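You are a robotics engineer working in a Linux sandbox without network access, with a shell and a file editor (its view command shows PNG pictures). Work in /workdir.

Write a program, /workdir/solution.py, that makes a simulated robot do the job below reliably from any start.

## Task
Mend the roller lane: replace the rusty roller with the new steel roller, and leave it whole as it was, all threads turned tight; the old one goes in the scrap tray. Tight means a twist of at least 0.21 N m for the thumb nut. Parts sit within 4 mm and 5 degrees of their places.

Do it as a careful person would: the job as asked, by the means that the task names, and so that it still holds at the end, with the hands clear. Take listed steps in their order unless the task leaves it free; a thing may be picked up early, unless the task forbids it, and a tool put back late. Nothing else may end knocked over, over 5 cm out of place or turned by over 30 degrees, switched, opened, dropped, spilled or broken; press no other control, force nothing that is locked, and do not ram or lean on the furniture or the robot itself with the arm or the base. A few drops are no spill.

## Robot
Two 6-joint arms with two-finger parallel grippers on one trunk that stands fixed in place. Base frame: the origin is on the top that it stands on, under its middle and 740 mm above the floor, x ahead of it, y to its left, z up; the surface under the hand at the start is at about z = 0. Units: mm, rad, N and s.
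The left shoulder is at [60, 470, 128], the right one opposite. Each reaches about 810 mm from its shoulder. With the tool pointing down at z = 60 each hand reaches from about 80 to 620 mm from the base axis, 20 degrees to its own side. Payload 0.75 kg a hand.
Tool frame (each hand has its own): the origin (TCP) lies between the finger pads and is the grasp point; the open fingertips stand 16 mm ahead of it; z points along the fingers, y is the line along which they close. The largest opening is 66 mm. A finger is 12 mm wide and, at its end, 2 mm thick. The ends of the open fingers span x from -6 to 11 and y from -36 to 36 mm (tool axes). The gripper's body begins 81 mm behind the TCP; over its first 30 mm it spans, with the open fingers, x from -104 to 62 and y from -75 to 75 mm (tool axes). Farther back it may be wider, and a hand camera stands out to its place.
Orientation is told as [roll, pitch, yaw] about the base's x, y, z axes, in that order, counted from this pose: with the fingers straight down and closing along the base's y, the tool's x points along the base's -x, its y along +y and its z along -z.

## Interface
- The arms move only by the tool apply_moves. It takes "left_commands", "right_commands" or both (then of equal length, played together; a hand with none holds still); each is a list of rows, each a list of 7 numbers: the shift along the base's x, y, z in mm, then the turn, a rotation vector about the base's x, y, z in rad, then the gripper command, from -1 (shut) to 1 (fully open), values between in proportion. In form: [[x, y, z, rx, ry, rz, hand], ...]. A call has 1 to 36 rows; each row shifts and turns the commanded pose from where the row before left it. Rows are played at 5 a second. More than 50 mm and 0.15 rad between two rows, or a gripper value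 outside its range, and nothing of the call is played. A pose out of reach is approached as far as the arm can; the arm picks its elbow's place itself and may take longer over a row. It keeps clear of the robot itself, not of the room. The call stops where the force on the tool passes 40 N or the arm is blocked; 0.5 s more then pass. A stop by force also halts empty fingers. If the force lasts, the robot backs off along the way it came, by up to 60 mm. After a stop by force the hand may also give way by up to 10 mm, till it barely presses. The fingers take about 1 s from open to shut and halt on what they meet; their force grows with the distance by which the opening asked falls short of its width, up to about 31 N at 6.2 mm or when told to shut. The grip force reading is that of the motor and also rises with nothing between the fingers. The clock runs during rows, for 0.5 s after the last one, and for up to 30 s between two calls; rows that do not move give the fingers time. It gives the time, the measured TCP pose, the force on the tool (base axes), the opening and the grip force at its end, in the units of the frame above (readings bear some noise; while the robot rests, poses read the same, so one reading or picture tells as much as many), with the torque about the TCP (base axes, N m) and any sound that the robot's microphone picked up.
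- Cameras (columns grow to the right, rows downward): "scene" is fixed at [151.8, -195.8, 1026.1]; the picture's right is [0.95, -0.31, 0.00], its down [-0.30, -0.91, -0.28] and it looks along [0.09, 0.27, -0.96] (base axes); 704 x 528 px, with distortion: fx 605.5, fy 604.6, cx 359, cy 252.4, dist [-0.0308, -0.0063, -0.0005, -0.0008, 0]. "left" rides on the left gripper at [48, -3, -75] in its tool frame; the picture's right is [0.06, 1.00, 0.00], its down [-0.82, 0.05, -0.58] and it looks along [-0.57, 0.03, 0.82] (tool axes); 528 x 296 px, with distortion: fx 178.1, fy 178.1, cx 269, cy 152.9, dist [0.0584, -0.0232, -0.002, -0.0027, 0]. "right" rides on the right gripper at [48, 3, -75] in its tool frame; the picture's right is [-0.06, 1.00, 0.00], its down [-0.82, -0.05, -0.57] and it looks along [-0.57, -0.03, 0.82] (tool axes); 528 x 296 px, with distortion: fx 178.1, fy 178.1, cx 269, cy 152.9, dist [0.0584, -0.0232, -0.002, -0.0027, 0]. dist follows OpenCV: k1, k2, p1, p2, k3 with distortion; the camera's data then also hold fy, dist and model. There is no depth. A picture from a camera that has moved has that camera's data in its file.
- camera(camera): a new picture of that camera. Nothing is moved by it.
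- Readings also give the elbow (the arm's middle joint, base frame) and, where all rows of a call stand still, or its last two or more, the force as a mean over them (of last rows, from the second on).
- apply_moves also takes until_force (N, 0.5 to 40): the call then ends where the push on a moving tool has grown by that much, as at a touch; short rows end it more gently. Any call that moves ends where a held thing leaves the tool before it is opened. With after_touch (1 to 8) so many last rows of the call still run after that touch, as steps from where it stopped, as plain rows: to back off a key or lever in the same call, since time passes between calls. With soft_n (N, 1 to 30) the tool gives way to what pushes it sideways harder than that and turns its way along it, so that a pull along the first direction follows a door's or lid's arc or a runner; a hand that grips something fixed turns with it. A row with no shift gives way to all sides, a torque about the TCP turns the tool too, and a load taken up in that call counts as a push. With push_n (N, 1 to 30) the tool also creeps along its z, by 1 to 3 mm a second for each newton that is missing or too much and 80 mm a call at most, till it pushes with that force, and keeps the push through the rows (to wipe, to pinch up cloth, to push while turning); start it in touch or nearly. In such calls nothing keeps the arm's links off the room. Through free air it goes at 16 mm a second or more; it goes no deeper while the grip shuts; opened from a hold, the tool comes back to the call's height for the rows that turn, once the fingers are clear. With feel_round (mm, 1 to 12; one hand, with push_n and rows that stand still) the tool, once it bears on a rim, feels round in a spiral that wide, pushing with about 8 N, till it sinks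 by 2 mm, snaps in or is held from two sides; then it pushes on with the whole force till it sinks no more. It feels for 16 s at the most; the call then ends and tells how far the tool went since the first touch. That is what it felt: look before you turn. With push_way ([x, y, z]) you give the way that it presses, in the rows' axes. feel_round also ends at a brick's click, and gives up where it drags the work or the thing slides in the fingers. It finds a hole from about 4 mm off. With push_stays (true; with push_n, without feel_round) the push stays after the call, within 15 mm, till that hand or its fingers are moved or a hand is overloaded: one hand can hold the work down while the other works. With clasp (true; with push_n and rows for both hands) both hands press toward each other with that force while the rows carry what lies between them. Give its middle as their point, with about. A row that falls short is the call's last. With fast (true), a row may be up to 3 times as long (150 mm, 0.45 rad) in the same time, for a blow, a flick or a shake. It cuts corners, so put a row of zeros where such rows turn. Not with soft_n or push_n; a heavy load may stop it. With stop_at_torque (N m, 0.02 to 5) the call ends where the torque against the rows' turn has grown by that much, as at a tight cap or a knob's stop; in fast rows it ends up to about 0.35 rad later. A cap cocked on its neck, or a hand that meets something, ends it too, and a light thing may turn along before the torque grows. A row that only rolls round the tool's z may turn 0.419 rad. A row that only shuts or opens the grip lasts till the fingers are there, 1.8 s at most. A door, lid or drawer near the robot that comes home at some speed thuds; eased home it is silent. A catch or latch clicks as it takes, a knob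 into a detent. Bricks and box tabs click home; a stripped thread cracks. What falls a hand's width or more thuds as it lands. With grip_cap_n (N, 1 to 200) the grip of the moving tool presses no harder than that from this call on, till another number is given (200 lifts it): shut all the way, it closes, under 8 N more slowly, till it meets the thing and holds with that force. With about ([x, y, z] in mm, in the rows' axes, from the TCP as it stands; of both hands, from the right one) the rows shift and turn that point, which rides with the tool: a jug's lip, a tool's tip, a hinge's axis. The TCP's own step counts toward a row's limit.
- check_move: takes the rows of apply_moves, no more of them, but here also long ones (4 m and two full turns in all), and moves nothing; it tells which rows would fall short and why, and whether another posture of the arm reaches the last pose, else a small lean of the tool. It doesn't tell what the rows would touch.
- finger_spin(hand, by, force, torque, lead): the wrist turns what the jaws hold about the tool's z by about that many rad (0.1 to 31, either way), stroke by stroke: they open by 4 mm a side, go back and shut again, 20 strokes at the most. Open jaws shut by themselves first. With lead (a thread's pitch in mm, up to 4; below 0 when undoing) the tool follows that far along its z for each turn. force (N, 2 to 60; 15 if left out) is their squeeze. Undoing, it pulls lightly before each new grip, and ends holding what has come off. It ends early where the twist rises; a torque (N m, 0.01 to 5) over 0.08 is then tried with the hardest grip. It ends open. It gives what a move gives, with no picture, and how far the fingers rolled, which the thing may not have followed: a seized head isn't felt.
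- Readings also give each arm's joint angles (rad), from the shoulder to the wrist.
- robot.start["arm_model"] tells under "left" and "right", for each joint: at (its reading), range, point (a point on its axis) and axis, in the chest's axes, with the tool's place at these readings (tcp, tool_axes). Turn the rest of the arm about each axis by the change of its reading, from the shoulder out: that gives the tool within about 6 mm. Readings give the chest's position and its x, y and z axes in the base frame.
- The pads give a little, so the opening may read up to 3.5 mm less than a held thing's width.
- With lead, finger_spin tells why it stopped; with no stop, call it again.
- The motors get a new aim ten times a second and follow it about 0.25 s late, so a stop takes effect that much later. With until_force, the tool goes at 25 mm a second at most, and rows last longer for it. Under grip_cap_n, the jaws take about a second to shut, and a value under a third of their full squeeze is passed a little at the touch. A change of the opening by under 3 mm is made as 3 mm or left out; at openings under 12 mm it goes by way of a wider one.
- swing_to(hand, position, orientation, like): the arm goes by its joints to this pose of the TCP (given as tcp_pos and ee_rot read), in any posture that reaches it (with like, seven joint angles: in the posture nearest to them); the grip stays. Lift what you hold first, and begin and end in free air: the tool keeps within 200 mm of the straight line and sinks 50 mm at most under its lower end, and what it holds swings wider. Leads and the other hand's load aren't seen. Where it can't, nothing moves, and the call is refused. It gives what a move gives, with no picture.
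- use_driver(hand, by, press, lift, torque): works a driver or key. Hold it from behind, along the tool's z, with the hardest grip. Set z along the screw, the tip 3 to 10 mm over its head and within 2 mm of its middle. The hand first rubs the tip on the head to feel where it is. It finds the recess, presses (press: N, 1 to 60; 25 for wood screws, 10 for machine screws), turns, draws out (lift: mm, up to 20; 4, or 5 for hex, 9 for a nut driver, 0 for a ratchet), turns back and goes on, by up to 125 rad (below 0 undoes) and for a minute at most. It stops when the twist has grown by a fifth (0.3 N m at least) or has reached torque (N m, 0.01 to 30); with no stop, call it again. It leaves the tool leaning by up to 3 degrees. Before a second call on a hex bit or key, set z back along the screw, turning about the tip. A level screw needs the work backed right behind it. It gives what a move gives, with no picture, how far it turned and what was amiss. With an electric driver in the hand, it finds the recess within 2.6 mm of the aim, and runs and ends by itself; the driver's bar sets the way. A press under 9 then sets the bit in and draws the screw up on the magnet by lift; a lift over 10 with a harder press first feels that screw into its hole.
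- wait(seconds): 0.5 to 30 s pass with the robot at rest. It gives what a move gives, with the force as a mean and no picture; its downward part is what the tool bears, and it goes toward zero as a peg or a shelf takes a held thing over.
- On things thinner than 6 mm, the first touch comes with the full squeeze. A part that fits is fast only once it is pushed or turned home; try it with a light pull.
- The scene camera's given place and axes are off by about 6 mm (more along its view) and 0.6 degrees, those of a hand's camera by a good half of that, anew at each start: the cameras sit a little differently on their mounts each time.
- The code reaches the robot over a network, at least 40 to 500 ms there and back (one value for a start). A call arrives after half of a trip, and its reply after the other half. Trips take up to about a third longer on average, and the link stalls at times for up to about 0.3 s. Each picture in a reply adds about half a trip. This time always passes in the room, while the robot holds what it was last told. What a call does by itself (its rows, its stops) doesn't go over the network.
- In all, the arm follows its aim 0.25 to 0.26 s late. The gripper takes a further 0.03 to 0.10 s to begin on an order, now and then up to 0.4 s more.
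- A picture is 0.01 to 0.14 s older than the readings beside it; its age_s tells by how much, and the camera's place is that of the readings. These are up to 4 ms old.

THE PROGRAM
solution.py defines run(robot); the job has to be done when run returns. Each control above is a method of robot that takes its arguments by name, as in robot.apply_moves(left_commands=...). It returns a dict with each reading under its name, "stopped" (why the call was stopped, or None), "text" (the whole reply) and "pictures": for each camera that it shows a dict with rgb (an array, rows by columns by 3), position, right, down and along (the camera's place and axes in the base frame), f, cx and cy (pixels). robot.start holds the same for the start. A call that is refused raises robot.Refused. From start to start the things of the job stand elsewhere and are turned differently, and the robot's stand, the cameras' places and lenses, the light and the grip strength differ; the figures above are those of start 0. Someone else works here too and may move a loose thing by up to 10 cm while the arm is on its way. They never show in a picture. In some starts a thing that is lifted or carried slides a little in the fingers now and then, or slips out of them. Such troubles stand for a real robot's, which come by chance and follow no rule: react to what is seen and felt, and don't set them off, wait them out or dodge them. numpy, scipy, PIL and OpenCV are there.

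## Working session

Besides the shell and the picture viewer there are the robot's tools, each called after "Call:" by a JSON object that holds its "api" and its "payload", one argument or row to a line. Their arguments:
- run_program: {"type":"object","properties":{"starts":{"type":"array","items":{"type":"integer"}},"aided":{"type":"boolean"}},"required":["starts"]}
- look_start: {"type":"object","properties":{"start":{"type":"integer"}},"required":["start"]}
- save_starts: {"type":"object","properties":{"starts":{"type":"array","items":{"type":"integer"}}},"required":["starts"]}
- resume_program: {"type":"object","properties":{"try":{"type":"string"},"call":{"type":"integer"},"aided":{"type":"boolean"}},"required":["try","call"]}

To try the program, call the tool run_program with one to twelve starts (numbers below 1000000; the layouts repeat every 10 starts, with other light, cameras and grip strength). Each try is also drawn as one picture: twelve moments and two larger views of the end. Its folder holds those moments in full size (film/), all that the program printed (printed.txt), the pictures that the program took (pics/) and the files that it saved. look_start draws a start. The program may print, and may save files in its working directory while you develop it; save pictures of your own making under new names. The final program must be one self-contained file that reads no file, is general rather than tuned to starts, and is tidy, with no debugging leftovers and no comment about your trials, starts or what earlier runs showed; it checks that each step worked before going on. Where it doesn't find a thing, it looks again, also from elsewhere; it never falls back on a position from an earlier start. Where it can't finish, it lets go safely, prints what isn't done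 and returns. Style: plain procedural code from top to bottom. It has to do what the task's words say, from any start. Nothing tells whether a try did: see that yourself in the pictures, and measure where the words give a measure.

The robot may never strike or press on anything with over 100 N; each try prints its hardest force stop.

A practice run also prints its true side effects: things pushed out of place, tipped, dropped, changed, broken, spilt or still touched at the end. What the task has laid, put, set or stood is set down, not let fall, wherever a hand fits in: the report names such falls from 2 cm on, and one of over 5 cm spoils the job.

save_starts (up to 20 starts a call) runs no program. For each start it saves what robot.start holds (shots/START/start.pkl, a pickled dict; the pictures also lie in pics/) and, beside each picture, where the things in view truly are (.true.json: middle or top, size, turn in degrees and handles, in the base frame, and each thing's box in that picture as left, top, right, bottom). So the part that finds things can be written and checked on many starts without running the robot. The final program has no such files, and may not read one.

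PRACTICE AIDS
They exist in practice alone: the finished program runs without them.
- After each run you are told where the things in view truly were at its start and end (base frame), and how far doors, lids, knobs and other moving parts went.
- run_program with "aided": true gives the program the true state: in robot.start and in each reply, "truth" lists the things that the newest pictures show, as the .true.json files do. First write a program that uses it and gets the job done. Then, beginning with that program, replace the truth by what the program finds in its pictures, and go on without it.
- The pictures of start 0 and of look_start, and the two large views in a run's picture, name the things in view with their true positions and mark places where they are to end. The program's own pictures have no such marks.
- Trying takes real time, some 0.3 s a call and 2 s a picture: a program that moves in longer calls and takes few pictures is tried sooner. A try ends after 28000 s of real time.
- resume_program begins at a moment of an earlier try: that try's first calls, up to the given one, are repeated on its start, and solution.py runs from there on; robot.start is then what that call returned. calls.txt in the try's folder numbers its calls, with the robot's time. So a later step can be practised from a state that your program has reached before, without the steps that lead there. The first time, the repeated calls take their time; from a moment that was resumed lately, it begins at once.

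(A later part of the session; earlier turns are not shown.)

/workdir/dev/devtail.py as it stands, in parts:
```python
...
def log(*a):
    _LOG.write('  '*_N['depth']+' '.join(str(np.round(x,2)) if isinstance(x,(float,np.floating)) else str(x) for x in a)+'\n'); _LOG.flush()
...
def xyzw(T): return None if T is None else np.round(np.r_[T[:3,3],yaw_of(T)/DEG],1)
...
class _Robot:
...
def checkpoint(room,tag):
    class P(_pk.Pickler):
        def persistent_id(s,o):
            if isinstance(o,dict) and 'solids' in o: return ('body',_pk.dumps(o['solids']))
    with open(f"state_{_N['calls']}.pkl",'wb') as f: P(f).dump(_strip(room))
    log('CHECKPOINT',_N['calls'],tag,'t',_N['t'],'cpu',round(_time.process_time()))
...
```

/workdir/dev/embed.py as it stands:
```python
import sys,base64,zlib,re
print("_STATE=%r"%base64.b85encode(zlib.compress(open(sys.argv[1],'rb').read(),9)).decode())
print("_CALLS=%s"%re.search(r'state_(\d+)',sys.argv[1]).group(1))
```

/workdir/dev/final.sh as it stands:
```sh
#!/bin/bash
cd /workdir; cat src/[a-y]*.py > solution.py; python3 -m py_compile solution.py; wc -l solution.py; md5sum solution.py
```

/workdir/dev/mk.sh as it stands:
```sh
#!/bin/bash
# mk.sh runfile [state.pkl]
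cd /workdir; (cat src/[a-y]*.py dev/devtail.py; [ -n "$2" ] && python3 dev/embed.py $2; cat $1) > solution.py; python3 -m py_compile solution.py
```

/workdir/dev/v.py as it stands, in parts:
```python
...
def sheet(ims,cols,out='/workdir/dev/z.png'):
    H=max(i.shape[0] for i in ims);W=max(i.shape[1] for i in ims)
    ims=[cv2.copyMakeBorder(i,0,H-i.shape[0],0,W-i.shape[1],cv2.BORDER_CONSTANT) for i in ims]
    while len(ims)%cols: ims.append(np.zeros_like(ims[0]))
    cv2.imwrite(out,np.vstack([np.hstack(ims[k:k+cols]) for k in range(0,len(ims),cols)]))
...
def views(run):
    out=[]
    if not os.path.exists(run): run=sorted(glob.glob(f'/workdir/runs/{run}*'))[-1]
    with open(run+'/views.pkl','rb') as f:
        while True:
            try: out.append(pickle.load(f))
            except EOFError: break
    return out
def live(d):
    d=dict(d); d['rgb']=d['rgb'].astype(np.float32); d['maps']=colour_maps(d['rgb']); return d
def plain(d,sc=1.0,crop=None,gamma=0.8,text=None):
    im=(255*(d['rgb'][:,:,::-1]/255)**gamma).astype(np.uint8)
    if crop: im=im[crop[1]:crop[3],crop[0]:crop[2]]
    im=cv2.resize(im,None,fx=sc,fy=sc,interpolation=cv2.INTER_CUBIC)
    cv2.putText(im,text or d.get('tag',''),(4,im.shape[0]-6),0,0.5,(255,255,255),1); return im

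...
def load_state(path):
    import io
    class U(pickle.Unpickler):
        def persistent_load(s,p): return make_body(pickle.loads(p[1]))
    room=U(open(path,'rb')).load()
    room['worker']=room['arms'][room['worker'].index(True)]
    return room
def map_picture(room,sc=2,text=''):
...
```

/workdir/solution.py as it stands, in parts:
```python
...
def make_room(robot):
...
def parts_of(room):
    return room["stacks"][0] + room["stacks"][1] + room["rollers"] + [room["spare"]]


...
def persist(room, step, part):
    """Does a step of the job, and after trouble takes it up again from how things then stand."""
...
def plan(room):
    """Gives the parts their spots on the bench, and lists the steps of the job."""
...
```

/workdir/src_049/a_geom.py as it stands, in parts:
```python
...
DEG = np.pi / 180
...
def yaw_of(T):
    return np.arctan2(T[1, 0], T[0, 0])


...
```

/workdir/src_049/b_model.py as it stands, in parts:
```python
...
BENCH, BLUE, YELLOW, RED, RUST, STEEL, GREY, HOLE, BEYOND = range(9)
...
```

```bash
cd /workdir && cat dev/devtail.py dev/empty.py dev/spots.py; sed -n 80,140p dev/v.py; cat dev/ed.py
```

```text
# ======== development logging
import pickle as _pk, os as _os, time as _time, functools as _ft, base64 as _b64, zlib as _zl
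_LOG=open('log.txt','w'); _N={'views':0,'calls':0,'depth':0,'t':0,'truth':None}
np.set_printoptions(suppress=True,precision=2,linewidth=200)
def log(*a):
    _LOG.write('  '*_N['depth']+' '.join(str(np.round(x,2)) if isinstance(x,(float,np.floating)) else str(x) for x in a)+'\n'); _LOG.flush()
def vec(T): return np.r_[T[:3,3],turn_of(T)/DEG]
def xyzw(T): return None if T is None else np.round(np.r_[T[:3,3],yaw_of(T)/DEG],1)
def dg(a,b): return gap(a,b)*[1,1,1,1/DEG,1/DEG,1/DEG]
def keep(tag,view,**k):
    d={a:b for a,b in view.items() if a not in('maps','rgb')}; d['rgb']=np.clip(view['rgb']+0.5,0,255).astype(np.uint8); d.update(k); d['tag']=f"{_N['views']} {tag}"
    with open('views.pkl','ab') as f: _pk.dump(d,f)
    view['n']=_N['views']; _N['views']+=1; return view['n']
def brief(arm):
    r=arm['reply']; h=arm['hand']
    return f"F={r[h+'_force']} T={r[h+'_ft_torque']} o={r[h+'_opening']} g={r[h+'_gripper_force']}"+(f" STOP={r['stopped']}" if r['stopped'] else '')
class _Robot:
    def __init__(s,r): s._r=r; s.start=r.start; s.Refused=r.Refused
    def __getattr__(s,n):
        f=getattr(s._r,n)
        def g(**k):
            _N['calls']+=1; r=f(**k); _N['t']=r.get('t',_N['t'])
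            if 'truth' in r: _N['truth']=r['truth']
            for l in r['text'].split('\n'):
                if 'sound' in l or 'heard' in l: log('SOUND',l)
                if 'out of reach' in l: log('SHORT',l[:200])
            if r.get('stopped'): log('STOPPED',r['stopped'])
            return r
        return g
def _strip(room):
    arms=[{k:v for k,v in a.items() if k not in('robot','reply')} for a in room['arms']]
    out={k:v for k,v in room.items() if k not in('robot','arms','worker')}
    out['arms']=arms; out['worker']=[a is room.get('worker') for a in room['arms']]
    return out
def checkpoint(room,tag):
    class P(_pk.Pickler):
        def persistent_id(s,o):
            if isinstance(o,dict) and 'solids' in o: return ('body',_pk.dumps(o['solids']))
    with open(f"state_{_N['calls']}.pkl",'wb') as f: P(f).dump(_strip(room))
    log('CHECKPOINT',_N['calls'],tag,'t',_N['t'],'cpu',round(_time.process_time()))
def restore(robot,state,calls):
    import io
    class U(_pk.Unpickler):
        def persistent_load(s,p): return make_body(_pk.loads(p[1]))
    room=U(io.BytesIO(_zl.decompress(_b64.b85decode(state)))).load(); _N['calls']=calls
    room['robot']=robot; r=robot.wait(seconds=0.5)
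    room.setdefault('gains',1)
    for a in room['arms']: a['robot']=robot; note(a,r); a.setdefault('gains',1)
    room['worker']=room['arms'][room['worker'].index(True)]
    return room
def _name(a):
    if isinstance(a,dict): return a.get('name') or a.get('hand')
    if isinstance(a,np.ndarray) and a.shape==(4,4): return str(xyzw(a))
    if isinstance(a,(int,float)): return str(round(a,2))
def _trace(name):
    f=globals()[name]
    @_ft.wraps(f)
    def g(*a,**k):
        log(name,*[n for n in map(_name,a) if n],f"[c{_N['calls']}]"); _N['depth']+=1
        try: r=f(*a,**k)
        except Trouble as e: _N['depth']-=1; log('TROUBLE',name,e); raise
        _N['depth']-=1
        if r is not None and name not in('approach','views_round'): log(' ->',xyzw(r) if isinstance(r,np.ndarray) and r.shape==(4,4) else r)
        return r
    globals()[name]=g
_FITS=[]
_fit=fit
def fit(view,body,T0,pivot,spread,others=(),reaches=(10,6,4,3)):
    r=_fit(view,body,T0,pivot,spread,others,reaches); _FITS[:]=[r]
    with open('fits.pkl','ab') as f: _pk.dump((view.get('n'),body['solids'],T0,pivot,spread,[(b['solids'],T) for b,T in others],reaches,r),f)
    return r
_tv=take_view
_hf=hide_fingers
def hide_fingers(view,*a):
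    _hf(view,*a); view['n']=_N['views']
def take_view(room,arm):
    v=_tv(room,arm); keep(arm['hand'],v,tool=where(arm),mount=arm['mount'],truth=_N['truth']); return v
_sv=scene_view
def scene_view(room):
    v=_sv(room); keep('scene',v); return v
_loc=locate
def locate(arm,view,thing,doubt,guess=None):
    b=where(arm); a=thing['at']; ok=_loc(arm,view,thing,doubt,guess); r=_FITS[0]
    log(f"v{view.get('n')} locate {thing['name']} {'ok' if ok else 'FAILED'} {r['share']:.2f}/{r['count']} at {xyzw(b@POINT_DOWN)} corr",np.round(dg(where(arm),b),1),'thing',np.round(dg(thing['at'],a)[[0,1,2,5]],1))
    return ok
_ch=check_hold
def check_hold(room,arm,view):
    ok=_ch(room,arm,view); r=_FITS[0]
    log(f"v{view.get('n')} hold {'ok' if ok else 'FAILED'} {r['share']:.2f}/{r['count']}",np.round(dg(arm['in_hand'],inv(arm['held']['hold']@POINT_DOWN)),1)); return ok
_se=search
def search(view,thing,near,*a):
    t=_time.process_time(); r=_se(view,thing,near,*a); log(f"v{view.get('n')} search {thing['name']}",xyzw(r[0]),r[1],'was',xyzw(near),f'{_time.process_time()-t:.1f}s'); return r
_low=lower
def lower(arm,goal,*a,**k):
    global follow
    L=follow; tr=[]
    def l2(arm,*b,**c):
        L(arm,*b,**c); d=gap(where(arm),goal); tr.append(f"{d[2]:.1f}({d[0]:.1f},{d[1]:.1f}):{reading(arm,'force')[2]:.0f}")
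    follow=l2
    try: r=_low(arm,goal,*a,**k)
    finally: follow=L; log('lower',' '.join(tr))
    return r
_roll=roll
def roll(arm,angle,*a,**k):
    b=where(arm); w=wrist(arm); r=_roll(arm,angle,*a,**k)
    log('roll',angle,'got',wrist(arm)-w,'shift',np.round(gap(where(arm),b)[:3],1),'tilt',np.round((where(arm)[:2,2]-b[:2,2])/DEG,1),brief(arm),k or ''); return r
_sg=set_grip
def set_grip(arm,o,**k):
    g=arm['grip']; r=_sg(arm,o,**k)
    if g!=arm['grip'] and o<15: log('grip',o,brief(arm))
    return r
_set=settle
def settle(arm,goal,*a,**k):
    c=_N['calls']; _set(arm,goal,*a,**k); log('settle',_N['calls']-c,np.round(dg(goal,where(arm)),1))
for _n in ('survey find_lane hunt inspect find_again approach pick_up lift set_down seat put_in_lane offset_seen share_bench unscrew comes_off screw_on work_down wiggle tighten screw_down take scrap refit lay_aside find_fallen put_right turn_over pick_up_fallen open_bench views_round put_on_bench stand_clear check_way_up').split():
    if _n in globals(): _trace(_n)
_per=persist
def persist(room,step,part):
    if part is room['lane']: return _per(room,step,part)
    room['step']=room.get('step',-1)+1; checkpoint(room,f"before {room['step']} {part['name']}"); return _per(room,step,part)
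def eul(T): return np.round(np.r_[T[:3,3],Rotation.from_matrix(T[:3,:3]).as_euler('xyz')/DEG])
def truth_of(part):
    name=part['name'].replace('far ','').replace('near ','').replace('new','steel')
    tr=[(t['centre'],t['yaw'],t['tilt']) for t in _N['truth'] or [] if t['name']==name and 'centre' in t]
    return min(tr,key=lambda t:norm(np.array(t[0])-part['at'][:3,3])) if tr else None
_bm=best_match
def best_match(votes,part,last):
    r=_bm(votes,part,last); log('match',len(votes),eul(r[0]),r[1]); return r
_rec=recognise
def recognise(room,views,part,guesses,scales):
    ok=_rec(room,views,part,guesses,scales); log(f"v{views[-1].get('n')} recognise",ok,'lie',part['lie'],eul(part['at']),'TRUE',truth_of(part)); return ok
_ff=fit_fallen
def fit_fallen(room,views,part,body,at,spread):
    r=_ff(room,views,part,body,at,spread); _N.setdefault('ff',[]).append(([e['body'] is body for e in part['shapes']].index(True),round(r[1],2))); return r
_rec2=recognise
def recognise(*a):
    _N['ff']=[]; ok=_rec2(*a); log('  shares',{k:float(max(s for l,s in _N['ff'] if l==k)) for k,_ in _N['ff']}); return ok
_cw=check_way_up
def check_way_up(room,arm):
    a=arm['held']['lie']; _cw(room,arm); log('way up',a,'->',arm['held']['lie'])
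_pr=put_right
def put_right(room,part):
    if part['lost'] or part['fallen']:
        room['part']=part['name']; checkpoint(room,'put_right '+part['name']); return _pr(room,part)
_to=turn_over
def turn_over(room,arm):
    room['part']=arm['held']['name']; checkpoint(room,'turn_over'); return _to(room,arm)
_plan=plan
def plan(room):
    steps=_plan(room); room['steps']=[(s.__name__,p['name']) for s,p in steps]; return steps
def part_named(room,name): return [p for p in parts_of(room) if p['name']==name][0]
def carry_on(room):
    first=room['step']; room['step']-=1
    work_through(room,[(globals()[s],part_named(room,n)) for s,n in room['steps'][first:]])
# ---- practice drops: open the fingers after so many rows of a carry
_DROP={'rows':None,'room':None,'p':lambda part:0,'rng':np.random.default_rng(0),'max':45}
def _dropping(s,**k):
    room=_DROP['room']; key=[n for n in k if n.endswith('_commands')][0]
    arm=room and [a for a in room['arms'] if a['hand']==key[:-9]][0]
    send_=_Robot.__getattr__(s,'apply_moves')
    if not arm or not arm['held'] or _DROP['rows'] is None: return send_(**k)
    rows=k[key]
    if len(rows)<=_DROP['rows']: _DROP['rows']-=len(rows); return send_(**k)
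    n=_DROP['rows']; _DROP['rows']=None
    wide=2*(arm['held']['width']+14)/66-1
    rows=[r[:6]+[wide if i>=n else r[6]] for i,r in enumerate(rows[:min(n+3,36)])]
    send_(**{key:rows}); r=send_(**{key:[[0]*6+[-1]]}); r['stopped']='practice drop: the held thing left the tool'
    log('DROP',arm['held']['name'],r[arm['hand']+'_tcp_pos'],'opening',r[arm['hand']+'_opening'])
    return r
_Robot.apply_moves=_dropping
_lift=lift
def lift(room,arm,part,*a):
    _DROP['rows']=int(_DROP['rng'].integers(4,_DROP['max'])) if not part['fallen'] and _DROP['rng'].random()<_DROP['p'](part) else None
    return _lift(room,arm,part,*a)
_mr=make_room
def make_room(robot):
    _DROP['room']=_mr(robot); _DROP['rng']=np.random.default_rng(int(abs(robot.start['left_tcp_pos'][0])*10)+_DROP.get('seed',0)); return _DROP['room']
_run=run
def run(robot): _run(_Robot(robot))
import sys,re
src=sys.argv[1]
code=open('/workdir/dev/v.py').read().replace('/workdir/src/',f'/workdir/{src}/')
exec(code)
def upgrade(room):
    class R: pass
    new={}
    def conv(t,proto):
        proto.update({k:t[k] for k in ('at','place','home') if k in t}); return proto
    stacks=[[make_nut(side+" thumb nut",flat(0,y,96)),make_bar(side+" guide rail",26,YELLOW,flat(0,y,75)),make_bar(side+" keeper bar",12,GREY,flat(0,y,56))] for side,y in (("far",SIDE_Y),("near",-SIDE_Y))]
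    room['stacks']=stacks
    k=[r['name'] for r in room['rollers']].index('rusty roller')
    room['rollers']=[make_roller(r['name'],RUST if i==k else STEEL,r['place']) for i,r in enumerate(room['rollers'])]
    room['rusty']=room['rollers'][k]
    room['spare']=conv(room['spare'],make_roller('new roller',STEEL))
    room['lane']=conv(room['lane'],make_thing("lane",[shape(frame_solids(),kind="lane")]))
    room['tray']=conv(room['tray'],make_thing("scrap tray",[shape(tray_solids(),kind="tray")]))
    room['cradle']=conv(room['cradle'],make_thing("cradle",[shape([box((0,0,0),(140,60,26),BENCH)],kind="cradle")]))
    rebuild(room); return room
ims=[]
for s in range(20,30):
    f=min(glob.glob(f'/workdir/runs/025_start{s}/state_*.pkl'),key=lambda p:int(re.findall(r'state_(\d+)',p)[0]))
    room=upgrade(load_state(f)); t=time.time()
    steps=plan(room)
    tall=depth_in(~tall_things(room),CELL)
    print(s,f'{time.time()-t:.1f}s',[(p['name'].replace('far ','f').replace('near ','n')[:3],int(norm(p['spot'][:2,3]-room['worker']['shoulder'])),int(on_map(tall,p['spot'][:3,3]))) if p['spot'] is not None else (p['name'],None) for p in parts_of(room) if p in ()or any(p is q for q in room['stacks'][0]+room['stacks'][1]+[room['rusty']])])
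    print('   over stud:',[p['name'] for p in parts_of(room) if p['spot'] is not None and (np.abs(apply(inv(tool_pose(room['worker'],p,p['spot'],twist_for(room['worker'],p,p['spot'])))@room['lane']['at'],[k[0]['home'][:3,3] for k in room['stacks']])[:,:2]-[-21,0])<[113,105]).all(1).any()])
    for p in parts_of(room):
        if p['spot'] is not None: p['at'],p['place']=p['spot'],None
    ims.append(map_picture(room,1.5,str(s))[20:,0:])
sheet(ims,3,f'/workdir/dev/z_{src}.png')
    class U(pickle.Unpickler):
        def persistent_load(s,p): return make_body(pickle.loads(p[1]))
    room=U(open(path,'rb')).load()
    room['worker']=room['arms'][room['worker'].index(True)]
    return room
def map_picture(room,sc=2,text=''):
    im=np.zeros(GRID.shape[:2]+(3,),np.uint8)
    im[room['open']]=(60,60,60); im[room['bare']]=(60,110,150); im[tall_things(room)]//=2; im[tall_things(room),0]+=90
    for t in lying_about(room): im[covered([t],0)]={'lane':(255,120,0),'tray':(0,0,255),'bar':(0,255,255),'nut':(80,80,255)}.get(t['kind'],(220,220,220))
    im=cv2.resize(im,None,fx=sc,fy=sc,interpolation=cv2.INTER_NEAREST)
    for a in room['arms']:
        c=tuple(((a['shoulder']-GRID[0,0])/CELL*sc).astype(int))
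        for r in (200,300,400,500): cv2.circle(im,c,int(r/CELL*sc),(0,160,0),1)
    im=np.ascontiguousarray(im.transpose(1,0,2)[::-1,::-1])
    cv2.putText(im,text,(4,im.shape[0]-6),0,0.5,(255,255,255),1)
    return im
def sub(path,a,b,n=1):
    path='/workdir/'+path
    s=open(path).read(); assert s.count(a)>=1,(path,a)
    if n==1: assert s.count(a)==1,(path,a,s.count(a))
    open(path,'w').write(s.replace(a,b))
def redef(path,name,text):
    import re
    path='/workdir/'+path; s=open(path).read(); a=s.index('def '+name+'(')
    m=re.search(r'\n\n\n(?=\S)',s[a:]); b=a+m.start()+1 if m else len(s)
    open(path,'w').write(s[:a]+text.lstrip('\n')+s[b:] if text else s[:a]+s[b+2:])
```

```bash
cd /workdir && ls runs/050_start214/pics | grep png | tr '\n' ' '; echo; ls runs/049_start204 | head -30; ls -d runs/*start*4 | tr '\n' ' '
```

```text
000_left.png 000_right.png 000_scene.png 006_scene.png 010_left.png 013_left.png 016_left.png 019_left.png 022_left.png 024_left.png 027_left.png 029_scene.png 033_right.png 035_right.png 038_right.png 041_scene.png 045_right.png 054_left.png 056_left.png 058_left.png 063_left.png 075_left.png 086_left.png 098_left.png 108_left.png 119_left.png 130_left.png 140_left.png 153_left.png 165_left.png 167_left.png 187_left.png 192_left.png 194_left.png 197_left.png 202_left.png 204_left.png 223_left.png 226_left.png 228_left.png 232_left.png 236_left.png 238_left.png 257_left.png 262_left.png 264_left.png 267_left.png 271_left.png 282_left.png 294_left.png 304_left.png 314_left.png 323_left.png 333_left.png 344_left.png 356_left.png 365_left.png 375_left.png 377_left.png 394_left.png 399_left.png 401_left.png 404_left.png 408_left.png 410_left.png 430_left.png 433_left.png 435_left.png 438_left.png 443_left.png 
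calls.txt
film
film.png
fits.pkl
log.txt
pics
printed.txt
solution.py
state_1089.pkl
state_187.pkl
state_221.pkl
state_240.pkl
state_281.pkl
state_348.pkl
state_482.pkl
state_50.pkl
state_517.pkl
state_554.pkl
state_587.pkl
state_632.pkl
state_706.pkl
state_756.pkl
state_800.pkl
state_850.pkl
state_866.pkl
state_972.pkl
views.pkl
runs/011_start4 runs/012_start4 runs/016_start14 runs/019_start14 runs/025_start24 runs/025_start4 runs/031_start104 runs/033_start114 runs/034_start124 runs/040_start134 runs/041_start134 runs/042_start134 runs/043_start154 runs/045_start154 runs/045_start174 runs/046_start184 runs/047_start194 runs/049_start204 runs/050_start214 
```

```bash
cd /workdir && cp -r src src_050 && cp solution.py dev/solution_050.py && cat > dev/x26.py <<'EOF'
def run(robot):
    robot=_Robot(robot)
    room=make_room(robot)
    persist(room,survey,room["lane"])
    checkpoint(room,'surveyed')
    plan(room)
    for p in parts_of(room):
        if p['place'] is None or any(p is q for q in room['stacks'][0]+room['stacks'][1]+[room['rusty']]): log(p['name'],xyzw(p['spot']))
    print([p['name'] for p in room['stacks'][0]+room['stacks'][1]+[room['rusty']] if p['spot'] is None])
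EOF
bash dev/mk.sh dev/x26.py
```

```text
(no output)
```

Call:
{"api": "run_program", "payload": {
  "starts": [214,304,314,324,334,344],
  "aided": false
}}

```text
start 214: the program ran to its end; ended at 115 s after 35 calls; force stops 0; side effects: none; picture: runs/051_start214/film.png
truly, at the start (base frame, mm): roller lane frame middle [232.0, 164.0, 51.0], turned -66.0 degrees; steel roller middle [176.0, 290.0, 45.0], turned -66.0 degrees; steel roller middle [198.0, 240.0, 45.0], turned -66.0 degrees; steel roller middle [220.0, 190.0, 45.0], turned -66.0 degrees; steel roller middle [255.0, -76.0, 30.0], turned -90.0 degrees; steel roller middle [265.0, 89.0, 45.0], turned -66.0 degrees; steel roller middle [287.0, 39.0, 45.0], turned -66.0 degrees; keeper bar middle [153.0, 130.0, 56.0], turned -66.0 degrees; guide rail middle [153.0, 130.0, 75.0], turned -66.0 degrees; keeper bar middle [310.0, 199.0, 56.0], turned -66.0 degrees; guide rail middle [310.0, 199.0, 75.0], turned -66.0 degrees; thumb nut middle [153.0, 130.0, 96.0], turned -66.0 degrees; thumb nut middle [310.0, 199.0, 96.0], turned -66.0 degrees; rusty roller middle [243.0, 139.0, 45.0], turned -66.0 degrees; scrap tray top [389.0, -192.0, 4.0], turned -86.0 degrees; scrap tray middle [389.0, -192.0, 18.0], turned -86.0 degrees
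truly, at the end (base frame, mm): roller lane frame middle [232.0, 164.0, 51.0], turned -66.0 degrees; steel roller middle [176.0, 290.0, 45.0], turned -66.0 degrees; steel roller middle [198.0, 240.0, 45.0], turned -66.0 degrees; steel roller middle [220.0, 190.0, 45.0], turned -66.0 degrees; steel roller middle [255.0, -76.0, 30.0], turned -90.0 degrees; steel roller middle [265.0, 89.0, 45.0], turned -66.0 degrees; steel roller middle [287.0, 39.0, 45.0], turned -66.0 degrees; keeper bar middle [153.0, 130.0, 56.0], turned -66.0 degrees; guide rail middle [153.0, 130.0, 75.0], turned -66.0 degrees; keeper bar middle [310.0, 199.0, 56.0], turned -66.0 degrees; guide rail middle [310.0, 199.0, 75.0], turned -66.0 degrees; thumb nut middle [153.0, 130.0, 96.0], turned -66.0 degrees; thumb nut middle [310.0, 199.0, 96.0], turned -66.0 degrees; rusty roller middle [243.0, 139.0, 45.0], turned -66.0 degrees; scrap tray top [389.0, -192.0, 4.0], turned -86.0 degrees
[]

start 304: the program ran to its end; ended at 95 s after 31 calls; force stops 0; side effects: none; picture: runs/051_start304/film.png
truly, at the start (base frame, mm): roller lane frame middle [232.0, 165.0, 51.0], turned -66.0 degrees; steel roller middle [176.0, 290.0, 45.0], turned -66.0 degrees; steel roller middle [198.0, 240.0, 45.0], turned -66.0 degrees; steel roller middle [220.0, 190.0, 45.0], turned -66.0 degrees; steel roller middle [255.0, -76.0, 30.0], turned -90.0 degrees; steel roller middle [265.0, 89.0, 45.0], turned -66.0 degrees; steel roller middle [287.0, 39.0, 45.0], turned -66.0 degrees; keeper bar middle [153.0, 130.0, 56.0], turned -66.0 degrees; guide rail middle [153.0, 130.0, 75.0], turned -66.0 degrees; keeper bar middle [310.0, 199.0, 56.0], turned -66.0 degrees; guide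 rail middle [310.0, 199.0, 75.0], turned -66.0 degrees; thumb nut middle [153.0, 130.0, 96.0], turned -66.0 degrees; thumb nut middle [310.0, 199.0, 96.0], turned -66.0 degrees; rusty roller middle [243.0, 139.0, 45.0], turned -66.0 degrees; scrap tray top [389.0, -192.0, 4.0], turned -86.0 degrees; roller lane leaflet middle [541.0, 102.0, 133.0], turned -90.0 degrees
truly, at the end (base frame, mm): roller lane frame middle [232.0, 165.0, 51.0], turned -66.0 degrees; steel roller middle [176.0, 290.0, 45.0], turned -66.0 degrees; steel roller middle [198.0, 240.0, 45.0], turned -66.0 degrees; steel roller middle [220.0, 190.0, 45.0], turned -66.0 degrees; steel roller middle [255.0, -76.0, 30.0], turned -90.0 degrees; steel roller middle [265.0, 89.0, 45.0], turned -66.0 degrees; steel roller middle [287.0, 39.0, 45.0], turned -66.0 degrees; keeper bar middle [153.0, 130.0, 56.0], turned -66.0 degrees; guide rail middle [153.0, 130.0, 75.0], turned -66.0 degrees; keeper bar middle [310.0, 199.0, 56.0], turned -66.0 degrees; guide rail middle [310.0, 199.0, 75.0], turned -66.0 degrees; thumb nut middle [153.0, 130.0, 96.0], turned -66.0 degrees; thumb nut middle [310.0, 199.0, 96.0], turned -66.0 degrees; rusty roller middle [243.0, 139.0, 45.0], turned -66.0 degrees; scrap tray top [389.0, -192.0, 4.0], turned -86.0 degrees
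[]

start 314: the program ran to its end; ended at 119 s after 38 calls; force stops 0; side effects: none; picture: runs/051_start314/film.png
truly, at the start (base frame, mm): roller lane frame middle [232.0, 165.0, 51.0], turned -66.0 degrees; steel roller middle [176.0, 290.0, 45.0], turned -66.0 degrees; steel roller middle [198.0, 240.0, 45.0], turned -66.0 degrees; steel roller middle [220.0, 190.0, 45.0], turned -66.0 degrees; steel roller middle [255.0, -76.0, 30.0], turned -90.0 degrees; steel roller middle [265.0, 89.0, 45.0], turned -66.0 degrees; steel roller middle [287.0, 39.0, 45.0], turned -66.0 degrees; keeper bar middle [153.0, 130.0, 56.0], turned -66.0 degrees; guide rail middle [153.0, 130.0, 75.0], turned -66.0 degrees; keeper bar middle [310.0, 199.0, 56.0], turned -66.0 degrees; guide rail middle [310.0, 199.0, 75.0], turned -66.0 degrees; thumb nut middle [153.0, 130.0, 96.0], turned -66.0 degrees; thumb nut middle [310.0, 199.0, 96.0], turned -66.0 degrees; rusty roller middle [243.0, 139.0, 45.0], turned -66.0 degrees; scrap tray top [389.0, -192.0, 4.0], turned -86.0 degrees; scrap tray middle [389.0, -192.0, 18.0], turned -86.0 degrees
truly, at the end (base frame, mm): roller lane frame middle [232.0, 165.0, 51.0], turned -66.0 degrees; steel roller middle [176.0, 290.0, 45.0], turned -66.0 degrees; steel roller middle [198.0, 240.0, 45.0], turned -66.0 degrees; steel roller middle [220.0, 190.0, 45.0], turned -66.0 degrees; steel roller middle [255.0, -76.0, 30.0], turned -90.0 degrees; steel roller middle [265.0, 89.0, 45.0], turned -66.0 degrees; steel roller middle [287.0, 39.0, 45.0], turned -66.0 degrees; keeper bar middle [153.0, 130.0, 56.0], turned -66.0 degrees; guide rail middle [153.0, 130.0, 75.0], turned -66.0 degrees; keeper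 bar middle [310.0, 199.0, 56.0], turned -66.0 degrees; guide rail middle [310.0, 199.0, 75.0], turned -66.0 degrees; thumb nut middle [153.0, 130.0, 96.0], turned -66.0 degrees; thumb nut middle [310.0, 199.0, 96.0], turned -66.0 degrees; rusty roller middle [243.0, 139.0, 45.0], turned -66.0 degrees; scrap tray top [389.0, -192.0, 4.0], turned -86.0 degrees
[]

start 324: the program ran to its end; ended at 87 s after 30 calls; force stops 0; side effects: none; picture: runs/051_start324/film.png
truly, at the start (base frame, mm): roller lane frame middle [232.0, 165.0, 51.0], turned -66.0 degrees; steel roller middle [176.0, 290.0, 45.0], turned -66.0 degrees; steel roller middle [198.0, 240.0, 45.0], turned -66.0 degrees; steel roller middle [220.0, 190.0, 45.0], turned -66.0 degrees; steel roller middle [255.0, -76.0, 30.0], turned -90.0 degrees; steel roller middle [265.0, 89.0, 45.0], turned -66.0 degrees; steel roller middle [287.0, 39.0, 45.0], turned -66.0 degrees; keeper bar middle [153.0, 130.0, 56.0], turned -66.0 degrees; guide rail middle [153.0, 130.0, 75.0], turned -66.0 degrees; keeper bar middle [310.0, 199.0, 56.0], turned -66.0 degrees; guide rail middle [310.0, 199.0, 75.0], turned -66.0 degrees; thumb nut middle [153.0, 130.0, 96.0], turned -66.0 degrees; thumb nut middle [310.0, 199.0, 96.0], turned -66.0 degrees; rusty roller middle [243.0, 139.0, 45.0], turned -66.0 degrees; scrap tray top [389.0, -192.0, 4.0], turned -86.0 degrees; roller lane leaflet middle [541.0, 102.0, 133.0], turned -90.0 degrees
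truly, at the end (base frame, mm): roller lane frame middle [232.0, 165.0, 51.0], turned -66.0 degrees; steel roller middle [176.0, 290.0, 45.0], turned -66.0 degrees; steel roller middle [198.0, 240.0, 45.0], turned -66.0 degrees; steel roller middle [220.0, 190.0, 45.0], turned -66.0 degrees; steel roller middle [255.0, -76.0, 30.0], turned -90.0 degrees; steel roller middle [265.0, 89.0, 45.0], turned -66.0 degrees; steel roller middle [287.0, 39.0, 45.0], turned -66.0 degrees; keeper bar middle [153.0, 130.0, 56.0], turned -66.0 degrees; guide rail middle [153.0, 130.0, 75.0], turned -66.0 degrees; keeper bar middle [310.0, 199.0, 56.0], turned -66.0 degrees; guide rail middle [310.0, 199.0, 75.0], turned -66.0 degrees; thumb nut middle [153.0, 130.0, 96.0], turned -66.0 degrees; thumb nut middle [310.0, 199.0, 96.0], turned -66.0 degrees; rusty roller middle [243.0, 139.0, 45.0], turned -66.0 degrees; scrap tray top [389.0, -192.0, 4.0], turned -86.0 degrees
[]

start 334: the program ran to its end; ended at 86 s after 31 calls; force stops 0; side effects: none; picture: runs/051_start334/film.png
truly, at the start (base frame, mm): roller lane frame middle [232.0, 165.0, 51.0], turned -66.0 degrees; steel roller middle [176.0, 290.0, 45.0], turned -66.0 degrees; steel roller middle [198.0, 240.0, 45.0], turned -66.0 degrees; steel roller middle [220.0, 190.0, 45.0], turned -66.0 degrees; steel roller middle [255.0, -76.0, 30.0], turned -90.0 degrees; steel roller middle [265.0, 89.0, 45.0], turned -66.0 degrees; steel roller middle [287.0, 39.0, 45.0], turned -66.0 degrees; keeper bar middle [153.0, 130.0, 56.0], turned -66.0 degrees; guide rail middle [153.0, 130.0, 75.0], turned -66.0 degrees; keeper bar middle [310.0, 199.0, 56.0], turned -66.0 degrees; guide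 rail middle [310.0, 199.0, 75.0], turned -66.0 degrees; thumb nut middle [153.0, 130.0, 96.0], turned -66.0 degrees; thumb nut middle [310.0, 199.0, 96.0], turned -66.0 degrees; rusty roller middle [243.0, 139.0, 45.0], turned -66.0 degrees; scrap tray top [389.0, -192.0, 4.0], turned -86.0 degrees; roller lane leaflet middle [541.0, 102.0, 133.0], turned -90.0 degrees
truly, at the end (base frame, mm): roller lane frame middle [232.0, 165.0, 51.0], turned -66.0 degrees; steel roller middle [176.0, 290.0, 45.0], turned -66.0 degrees; steel roller middle [198.0, 240.0, 45.0], turned -66.0 degrees; steel roller middle [220.0, 190.0, 45.0], turned -66.0 degrees; steel roller middle [255.0, -76.0, 30.0], turned -90.0 degrees; steel roller middle [265.0, 89.0, 45.0], turned -66.0 degrees; steel roller middle [287.0, 39.0, 45.0], turned -66.0 degrees; keeper bar middle [153.0, 130.0, 56.0], turned -66.0 degrees; guide rail middle [153.0, 130.0, 75.0], turned -66.0 degrees; keeper bar middle [310.0, 199.0, 56.0], turned -66.0 degrees; guide rail middle [310.0, 199.0, 75.0], turned -66.0 degrees; thumb nut middle [153.0, 130.0, 96.0], turned -66.0 degrees; thumb nut middle [310.0, 199.0, 96.0], turned -66.0 degrees; rusty roller middle [243.0, 139.0, 45.0], turned -66.0 degrees; scrap tray top [389.0, -192.0, 4.0], turned -86.0 degrees
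[]

start 344: the program ran to its end; ended at 94 s after 33 calls; force stops 0; side effects: none; picture: runs/051_start344/film.png
truly, at the start (base frame, mm): roller lane frame middle [232.0, 165.0, 51.0], turned -66.0 degrees; steel roller middle [176.0, 290.0, 45.0], turned -66.0 degrees; steel roller middle [198.0, 240.0, 45.0], turned -66.0 degrees; steel roller middle [220.0, 190.0, 45.0], turned -66.0 degrees; steel roller middle [255.0, -76.0, 30.0], turned -90.0 degrees; steel roller middle [265.0, 89.0, 45.0], turned -66.0 degrees; steel roller middle [287.0, 39.0, 45.0], turned -66.0 degrees; keeper bar middle [153.0, 130.0, 56.0], turned -66.0 degrees; guide rail middle [153.0, 130.0, 75.0], turned -66.0 degrees; keeper bar middle [310.0, 199.0, 56.0], turned -66.0 degrees; guide rail middle [310.0, 199.0, 75.0], turned -66.0 degrees; thumb nut middle [153.0, 130.0, 96.0], turned -66.0 degrees; thumb nut middle [310.0, 199.0, 96.0], turned -66.0 degrees; rusty roller middle [243.0, 139.0, 45.0], turned -66.0 degrees; scrap tray top [389.0, -192.0, 4.0], turned -86.0 degrees; scrap tray middle [389.0, -192.0, 18.0], turned -86.0 degrees
truly, at the end (base frame, mm): roller lane frame middle [232.0, 165.0, 51.0], turned -66.0 degrees; steel roller middle [176.0, 290.0, 45.0], turned -66.0 degrees; steel roller middle [198.0, 240.0, 45.0], turned -66.0 degrees; steel roller middle [220.0, 190.0, 45.0], turned -66.0 degrees; steel roller middle [255.0, -76.0, 30.0], turned -90.0 degrees; steel roller middle [265.0, 89.0, 45.0], turned -66.0 degrees; steel roller middle [287.0, 39.0, 45.0], turned -66.0 degrees; keeper bar middle [153.0, 130.0, 56.0], turned -66.0 degrees; guide rail middle [153.0, 130.0, 75.0], turned -66.0 degrees; keeper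 bar middle [310.0, 199.0, 56.0], turned -66.0 degrees; guide rail middle [310.0, 199.0, 75.0], turned -66.0 degrees; thumb nut middle [153.0, 130.0, 96.0], turned -66.0 degrees; thumb nut middle [310.0, 199.0, 96.0], turned -66.0 degrees; rusty roller middle [243.0, 139.0, 45.0], turned -66.0 degrees; scrap tray top [389.0, -192.0, 4.0], turned -86.0 degrees
[]
```

```bash
cd /workdir && bash dev/final.sh && cat > dev/z.py <<'EOF'
exec(open('/workdir/dev/v.py').read())
ims=[]
for s in (214,304,314,324,334,344):
    f=glob.glob(f'/workdir/runs/051_start{s}/state_*.pkl')[0]
    room=load_state(f); t=time.time()
    steps=plan(room)
    print(s,f'{time.time()-t:.1f}s',[(p['name'],np.round(p['spot'][:2,3]).tolist(),round(yaw_of(p['spot'])/DEG)) if p['spot'] is not None else (p['name'],None) for p in room['stacks'][0]+room['stacks'][1]+[room['rusty']]])
    for p in parts_of(room):
        if p['spot'] is not None: p['at'],p['place']=p['spot'],None
    ims.append(map_picture(room,1.5,str(s))[20:,0:])
sheet(ims,3)
EOF
python3 dev/z.py
```

```text
2078 solution.py
534afb70c5e5d4749af6d58e4b2f7e10  solution.py
214 40.7s [('far thumb nut', [340.0, 640.0], 0), ('far guide rail', [410.0, 440.0], -120), ('far keeper bar', [430.0, 600.0], -120), ('near thumb nut', [50.0, 150.0], 0), ('near guide rail', [420.0, 680.0], -120), ('near keeper bar', [230.0, 740.0], -20), ('rusty roller', [500.0, 410.0], 30)]
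304 8.4s [('far thumb nut', [430.0, 600.0], 0), ('far guide rail', [350.0, 370.0], -80), ('far keeper bar', [450.0, 490.0], -110), ('near thumb nut', [410.0, 660.0], 0), ('near guide rail', [10.0, 210.0], -60), ('near keeper bar', [360.0, 610.0], -80), ('rusty roller', [490.0, 430.0], 70)]
314 8.2s [('far thumb nut', [390.0, 420.0], 0), ('far guide rail', [440.0, 430.0], -100), ('far keeper bar', [420.0, 590.0], -120), ('near thumb nut', [50.0, 150.0], 0), ('near guide rail', [500.0, 500.0], -100), ('near keeper bar', [260.0, 710.0], -30), ('rusty roller', [350.0, 330.0], 100)]
324 23.2s [('far thumb nut', [350.0, 640.0], 0), ('far guide rail', [350.0, 430.0], -80), ('far keeper bar', [420.0, 500.0], -90), ('near thumb nut', [540.0, 470.0], 0), ('near guide rail', [480.0, 510.0], -90), ('near keeper bar', [20.0, 190.0], -60), ('rusty roller', [160.0, -140.0], -30)]
334 5.0s [('far thumb nut', [390.0, 550.0], 0), ('far guide rail', [340.0, 430.0], -80), ('far keeper bar', [460.0, 530.0], -110), ('near thumb nut', [380.0, 620.0], 0), ('near guide rail', [530.0, 510.0], -110), ('near keeper bar', [310.0, 670.0], 40), ('rusty roller', [0.0, 190.0], -80)]
344 15.9s [('far thumb nut', [430.0, 600.0], 0), ('far guide rail', [340.0, 430.0], -80), ('far keeper bar', [390.0, 480.0], -80), ('near thumb nut', [230.0, 710.0], 0), ('near guide rail', [-10.0, 180.0], -50), ('near keeper bar', [270.0, 640.0], -110), ('rusty roller', [460.0, 460.0], 100)]
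```

View /workdir/dev/z.png

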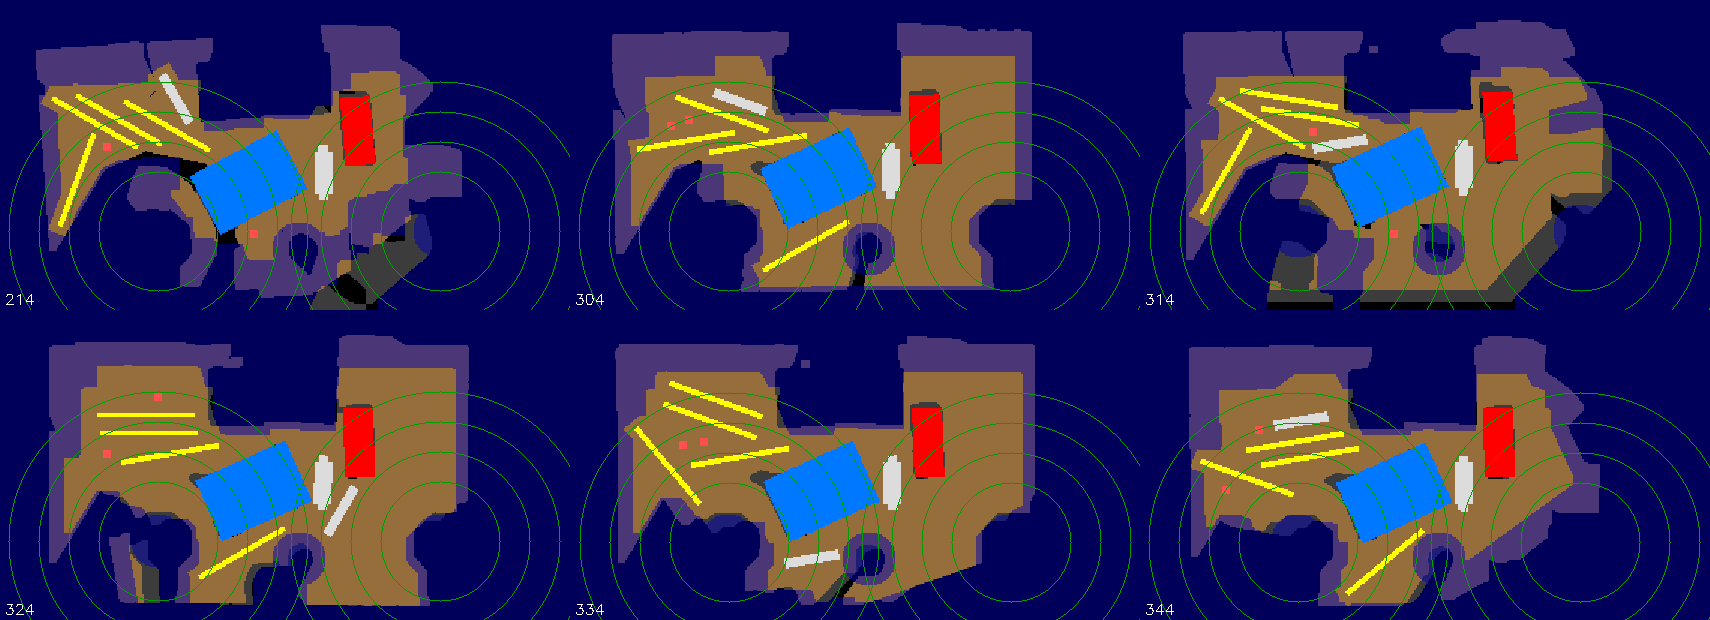

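```bash
cd /workdir && grep -n "BENCH" src/*.py | head -20 && sed -n '/^def colour_maps/,/^def make_view/p' src/c_vision.py && sed -n '/^def white_balance/,/^def /p' src/c_vision.py && cat > dev/z.py <<'EOF'
exec(open('/workdir/dev/v.py').read())
ims=[]
for s in (214,314,304):
    V=views(f'051_start{s}')
    print(s,[v['tag'] for v in V])
    v=live(V[0])
    a=plain(v,0.8); m=np.uint8(255*np.clip(v['maps'][BENCH],0,1)); m=cv2.resize(cv2.cvtColor(m,cv2.COLOR_GRAY2BGR),None,fx=0.8,fy=0.8)
    ims+=[a,m]
sheet(ims,2)
EOF
python3 dev/z.py
```

```text
src/b_model.py:6:BENCH, BLUE, YELLOW, RED, RUST, STEEL, GREY, HOLE, BEYOND = range(9)
src/c_vision.py:27:    maps[BENCH] = ramp(tint, 0.35, 0.44) * ramp(tint, 0.68, 0.60) * ramp(hue, 0.36, 0.45) * ramp(hue, 0.72, 0.63)
src/c_vision.py:82:    material = np.full(len(directions), BENCH)
src/c_vision.py:249:    material, top = np.full(grid.shape[:-1], BENCH), np.full(grid.shape[:-1], -np.inf)
src/c_vision.py:271:    value, shown = from_above(view, view["maps"][BENCH] + view["maps"][RED], grid, near[2, 3])
src/c_vision.py:277:        if inside.sum() > 0.08 * (material != BENCH).sum() and (stuff != YELLOW or thing["kind"] != "nut"):
src/f_bench.py:19:            "cradle": make_thing("cradle", [shape([box((0, 0, 0), (140, 60, 26), BENCH)], kind="cradle")]),
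src/f_bench.py:72:    bench = cv2.medianBlur(np.uint8(view["maps"][BENCH] > 0.5), 7).astype(np.float32)
def colour_maps(rgb):
    """How much each pixel looks like each material, from 0 to 1. The bench's brown sets the exposure."""
    soft = cv2.GaussianBlur(rgb, (0, 0), 0.6)
    clipped = ramp(soft[..., 0], 220, 242)
    for _ in range(2):
        r, g, b = cv2.split(soft)
        hue, tint = (g - b) / np.maximum(r - b, 4), (r - b) / (r + 10)
        brown = (np.abs(hue - 0.53) < 0.12) & (np.abs(tint - 0.49) < 0.13) & (r > 50)
        if brown.mean() > 0.05:
            soft = soft * (BROWN / np.median(soft[::3, ::3][brown[::3, ::3]], 0)) ** 0.7
    maps = np.zeros((8,) + r.shape, np.float32)
    maps[BLUE] = ramp((b - r) / (b + 12), 0.12, 0.35)
    glare = np.maximum(0.25 * ramp(r, 190, 240), 0.19 * clipped)
    maps[YELLOW] = ramp(hue, 0.62, 0.72) * ramp(tint + glare, 0.34, 0.46) * ramp(r, 70, 110)
    bleached = 0.2 * clipped * ramp(tint, 0.6, 0.4)
    maps[RED] = ramp(hue - bleached, 0.30, 0.18) * ramp(tint, 0.14, 0.26) * ramp(r, 40, 70)
    maps[RUST] = ramp(hue, 0.18, 0.28) * ramp(hue, 0.49, 0.42) * ramp(tint, 0.42, 0.54) * ramp(r, 30, 55)
    plain = (1 - maps[BLUE]) * (1 - maps[RED]) * (1 - maps[YELLOW])
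    maps[STEEL] = plain * ramp(tint, 0.45, 0.37) * ramp(g, 45, 80)
    maps[GREY] = plain * ramp(tint, 0.38, 0.26) * ramp(g, 150, 110)
    maps[BENCH] = ramp(tint, 0.35, 0.44) * ramp(tint, 0.68, 0.60) * ramp(hue, 0.36, 0.45) * ramp(hue, 0.72, 0.63)
    maps[HOLE] = -1.5 * np.log(r + g + b + 20)
    return maps


def make_view(picture, gains=1):
def white_balance(picture):
    """A camera's gains that give the bench, the commonest brownish colour within reach, its usual tint."""
    view = make_view(picture)
    grid = np.dstack(np.meshgrid(np.arange(60, 460, 4.0), np.arange(-450, 450, 4.0)))
    colours, shown = from_above(view, cv2.GaussianBlur(view["rgb"], (0, 0), 1.5), grid, 0.0)
    casts = np.log((colours[(shown > 0) & (colours[..., 0] > 45)] + 0.5) / BROWN)
    casts -= casts.mean(1, keepdims=True)
    counts, edges, _ = np.histogram2d(casts[:, 0], casts[:, 2], 60, [(-0.3, 0.3)] * 2)
    red, blue = edges[list(np.unravel_index(cv2.GaussianBlur(counts, (0, 0), 1.5).argmax(), counts.shape))] + 0.005
    return np.exp([-red, red + blue, -blue])


def top_view(body, grid):
214 ['0 scene', '1 left', '2 left', '3 left', '4 left', '5 left', '6 left', '7 left', '8 scene', '9 right', '10 right', '11 right', '12 scene', '13 right']
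314 ['0 scene', '1 left', '2 left', '3 left', '4 left', '5 left', '6 left', '7 scene', '8 left', '9 right', '10 right', '11 right', '12 scene', '13 right']
304 ['0 scene', '1 left', '2 left', '3 left', '4 left', '5 left', '6 left', '7 scene', '8 right', '9 right', '10 right', '11 scene', '12 right']
```

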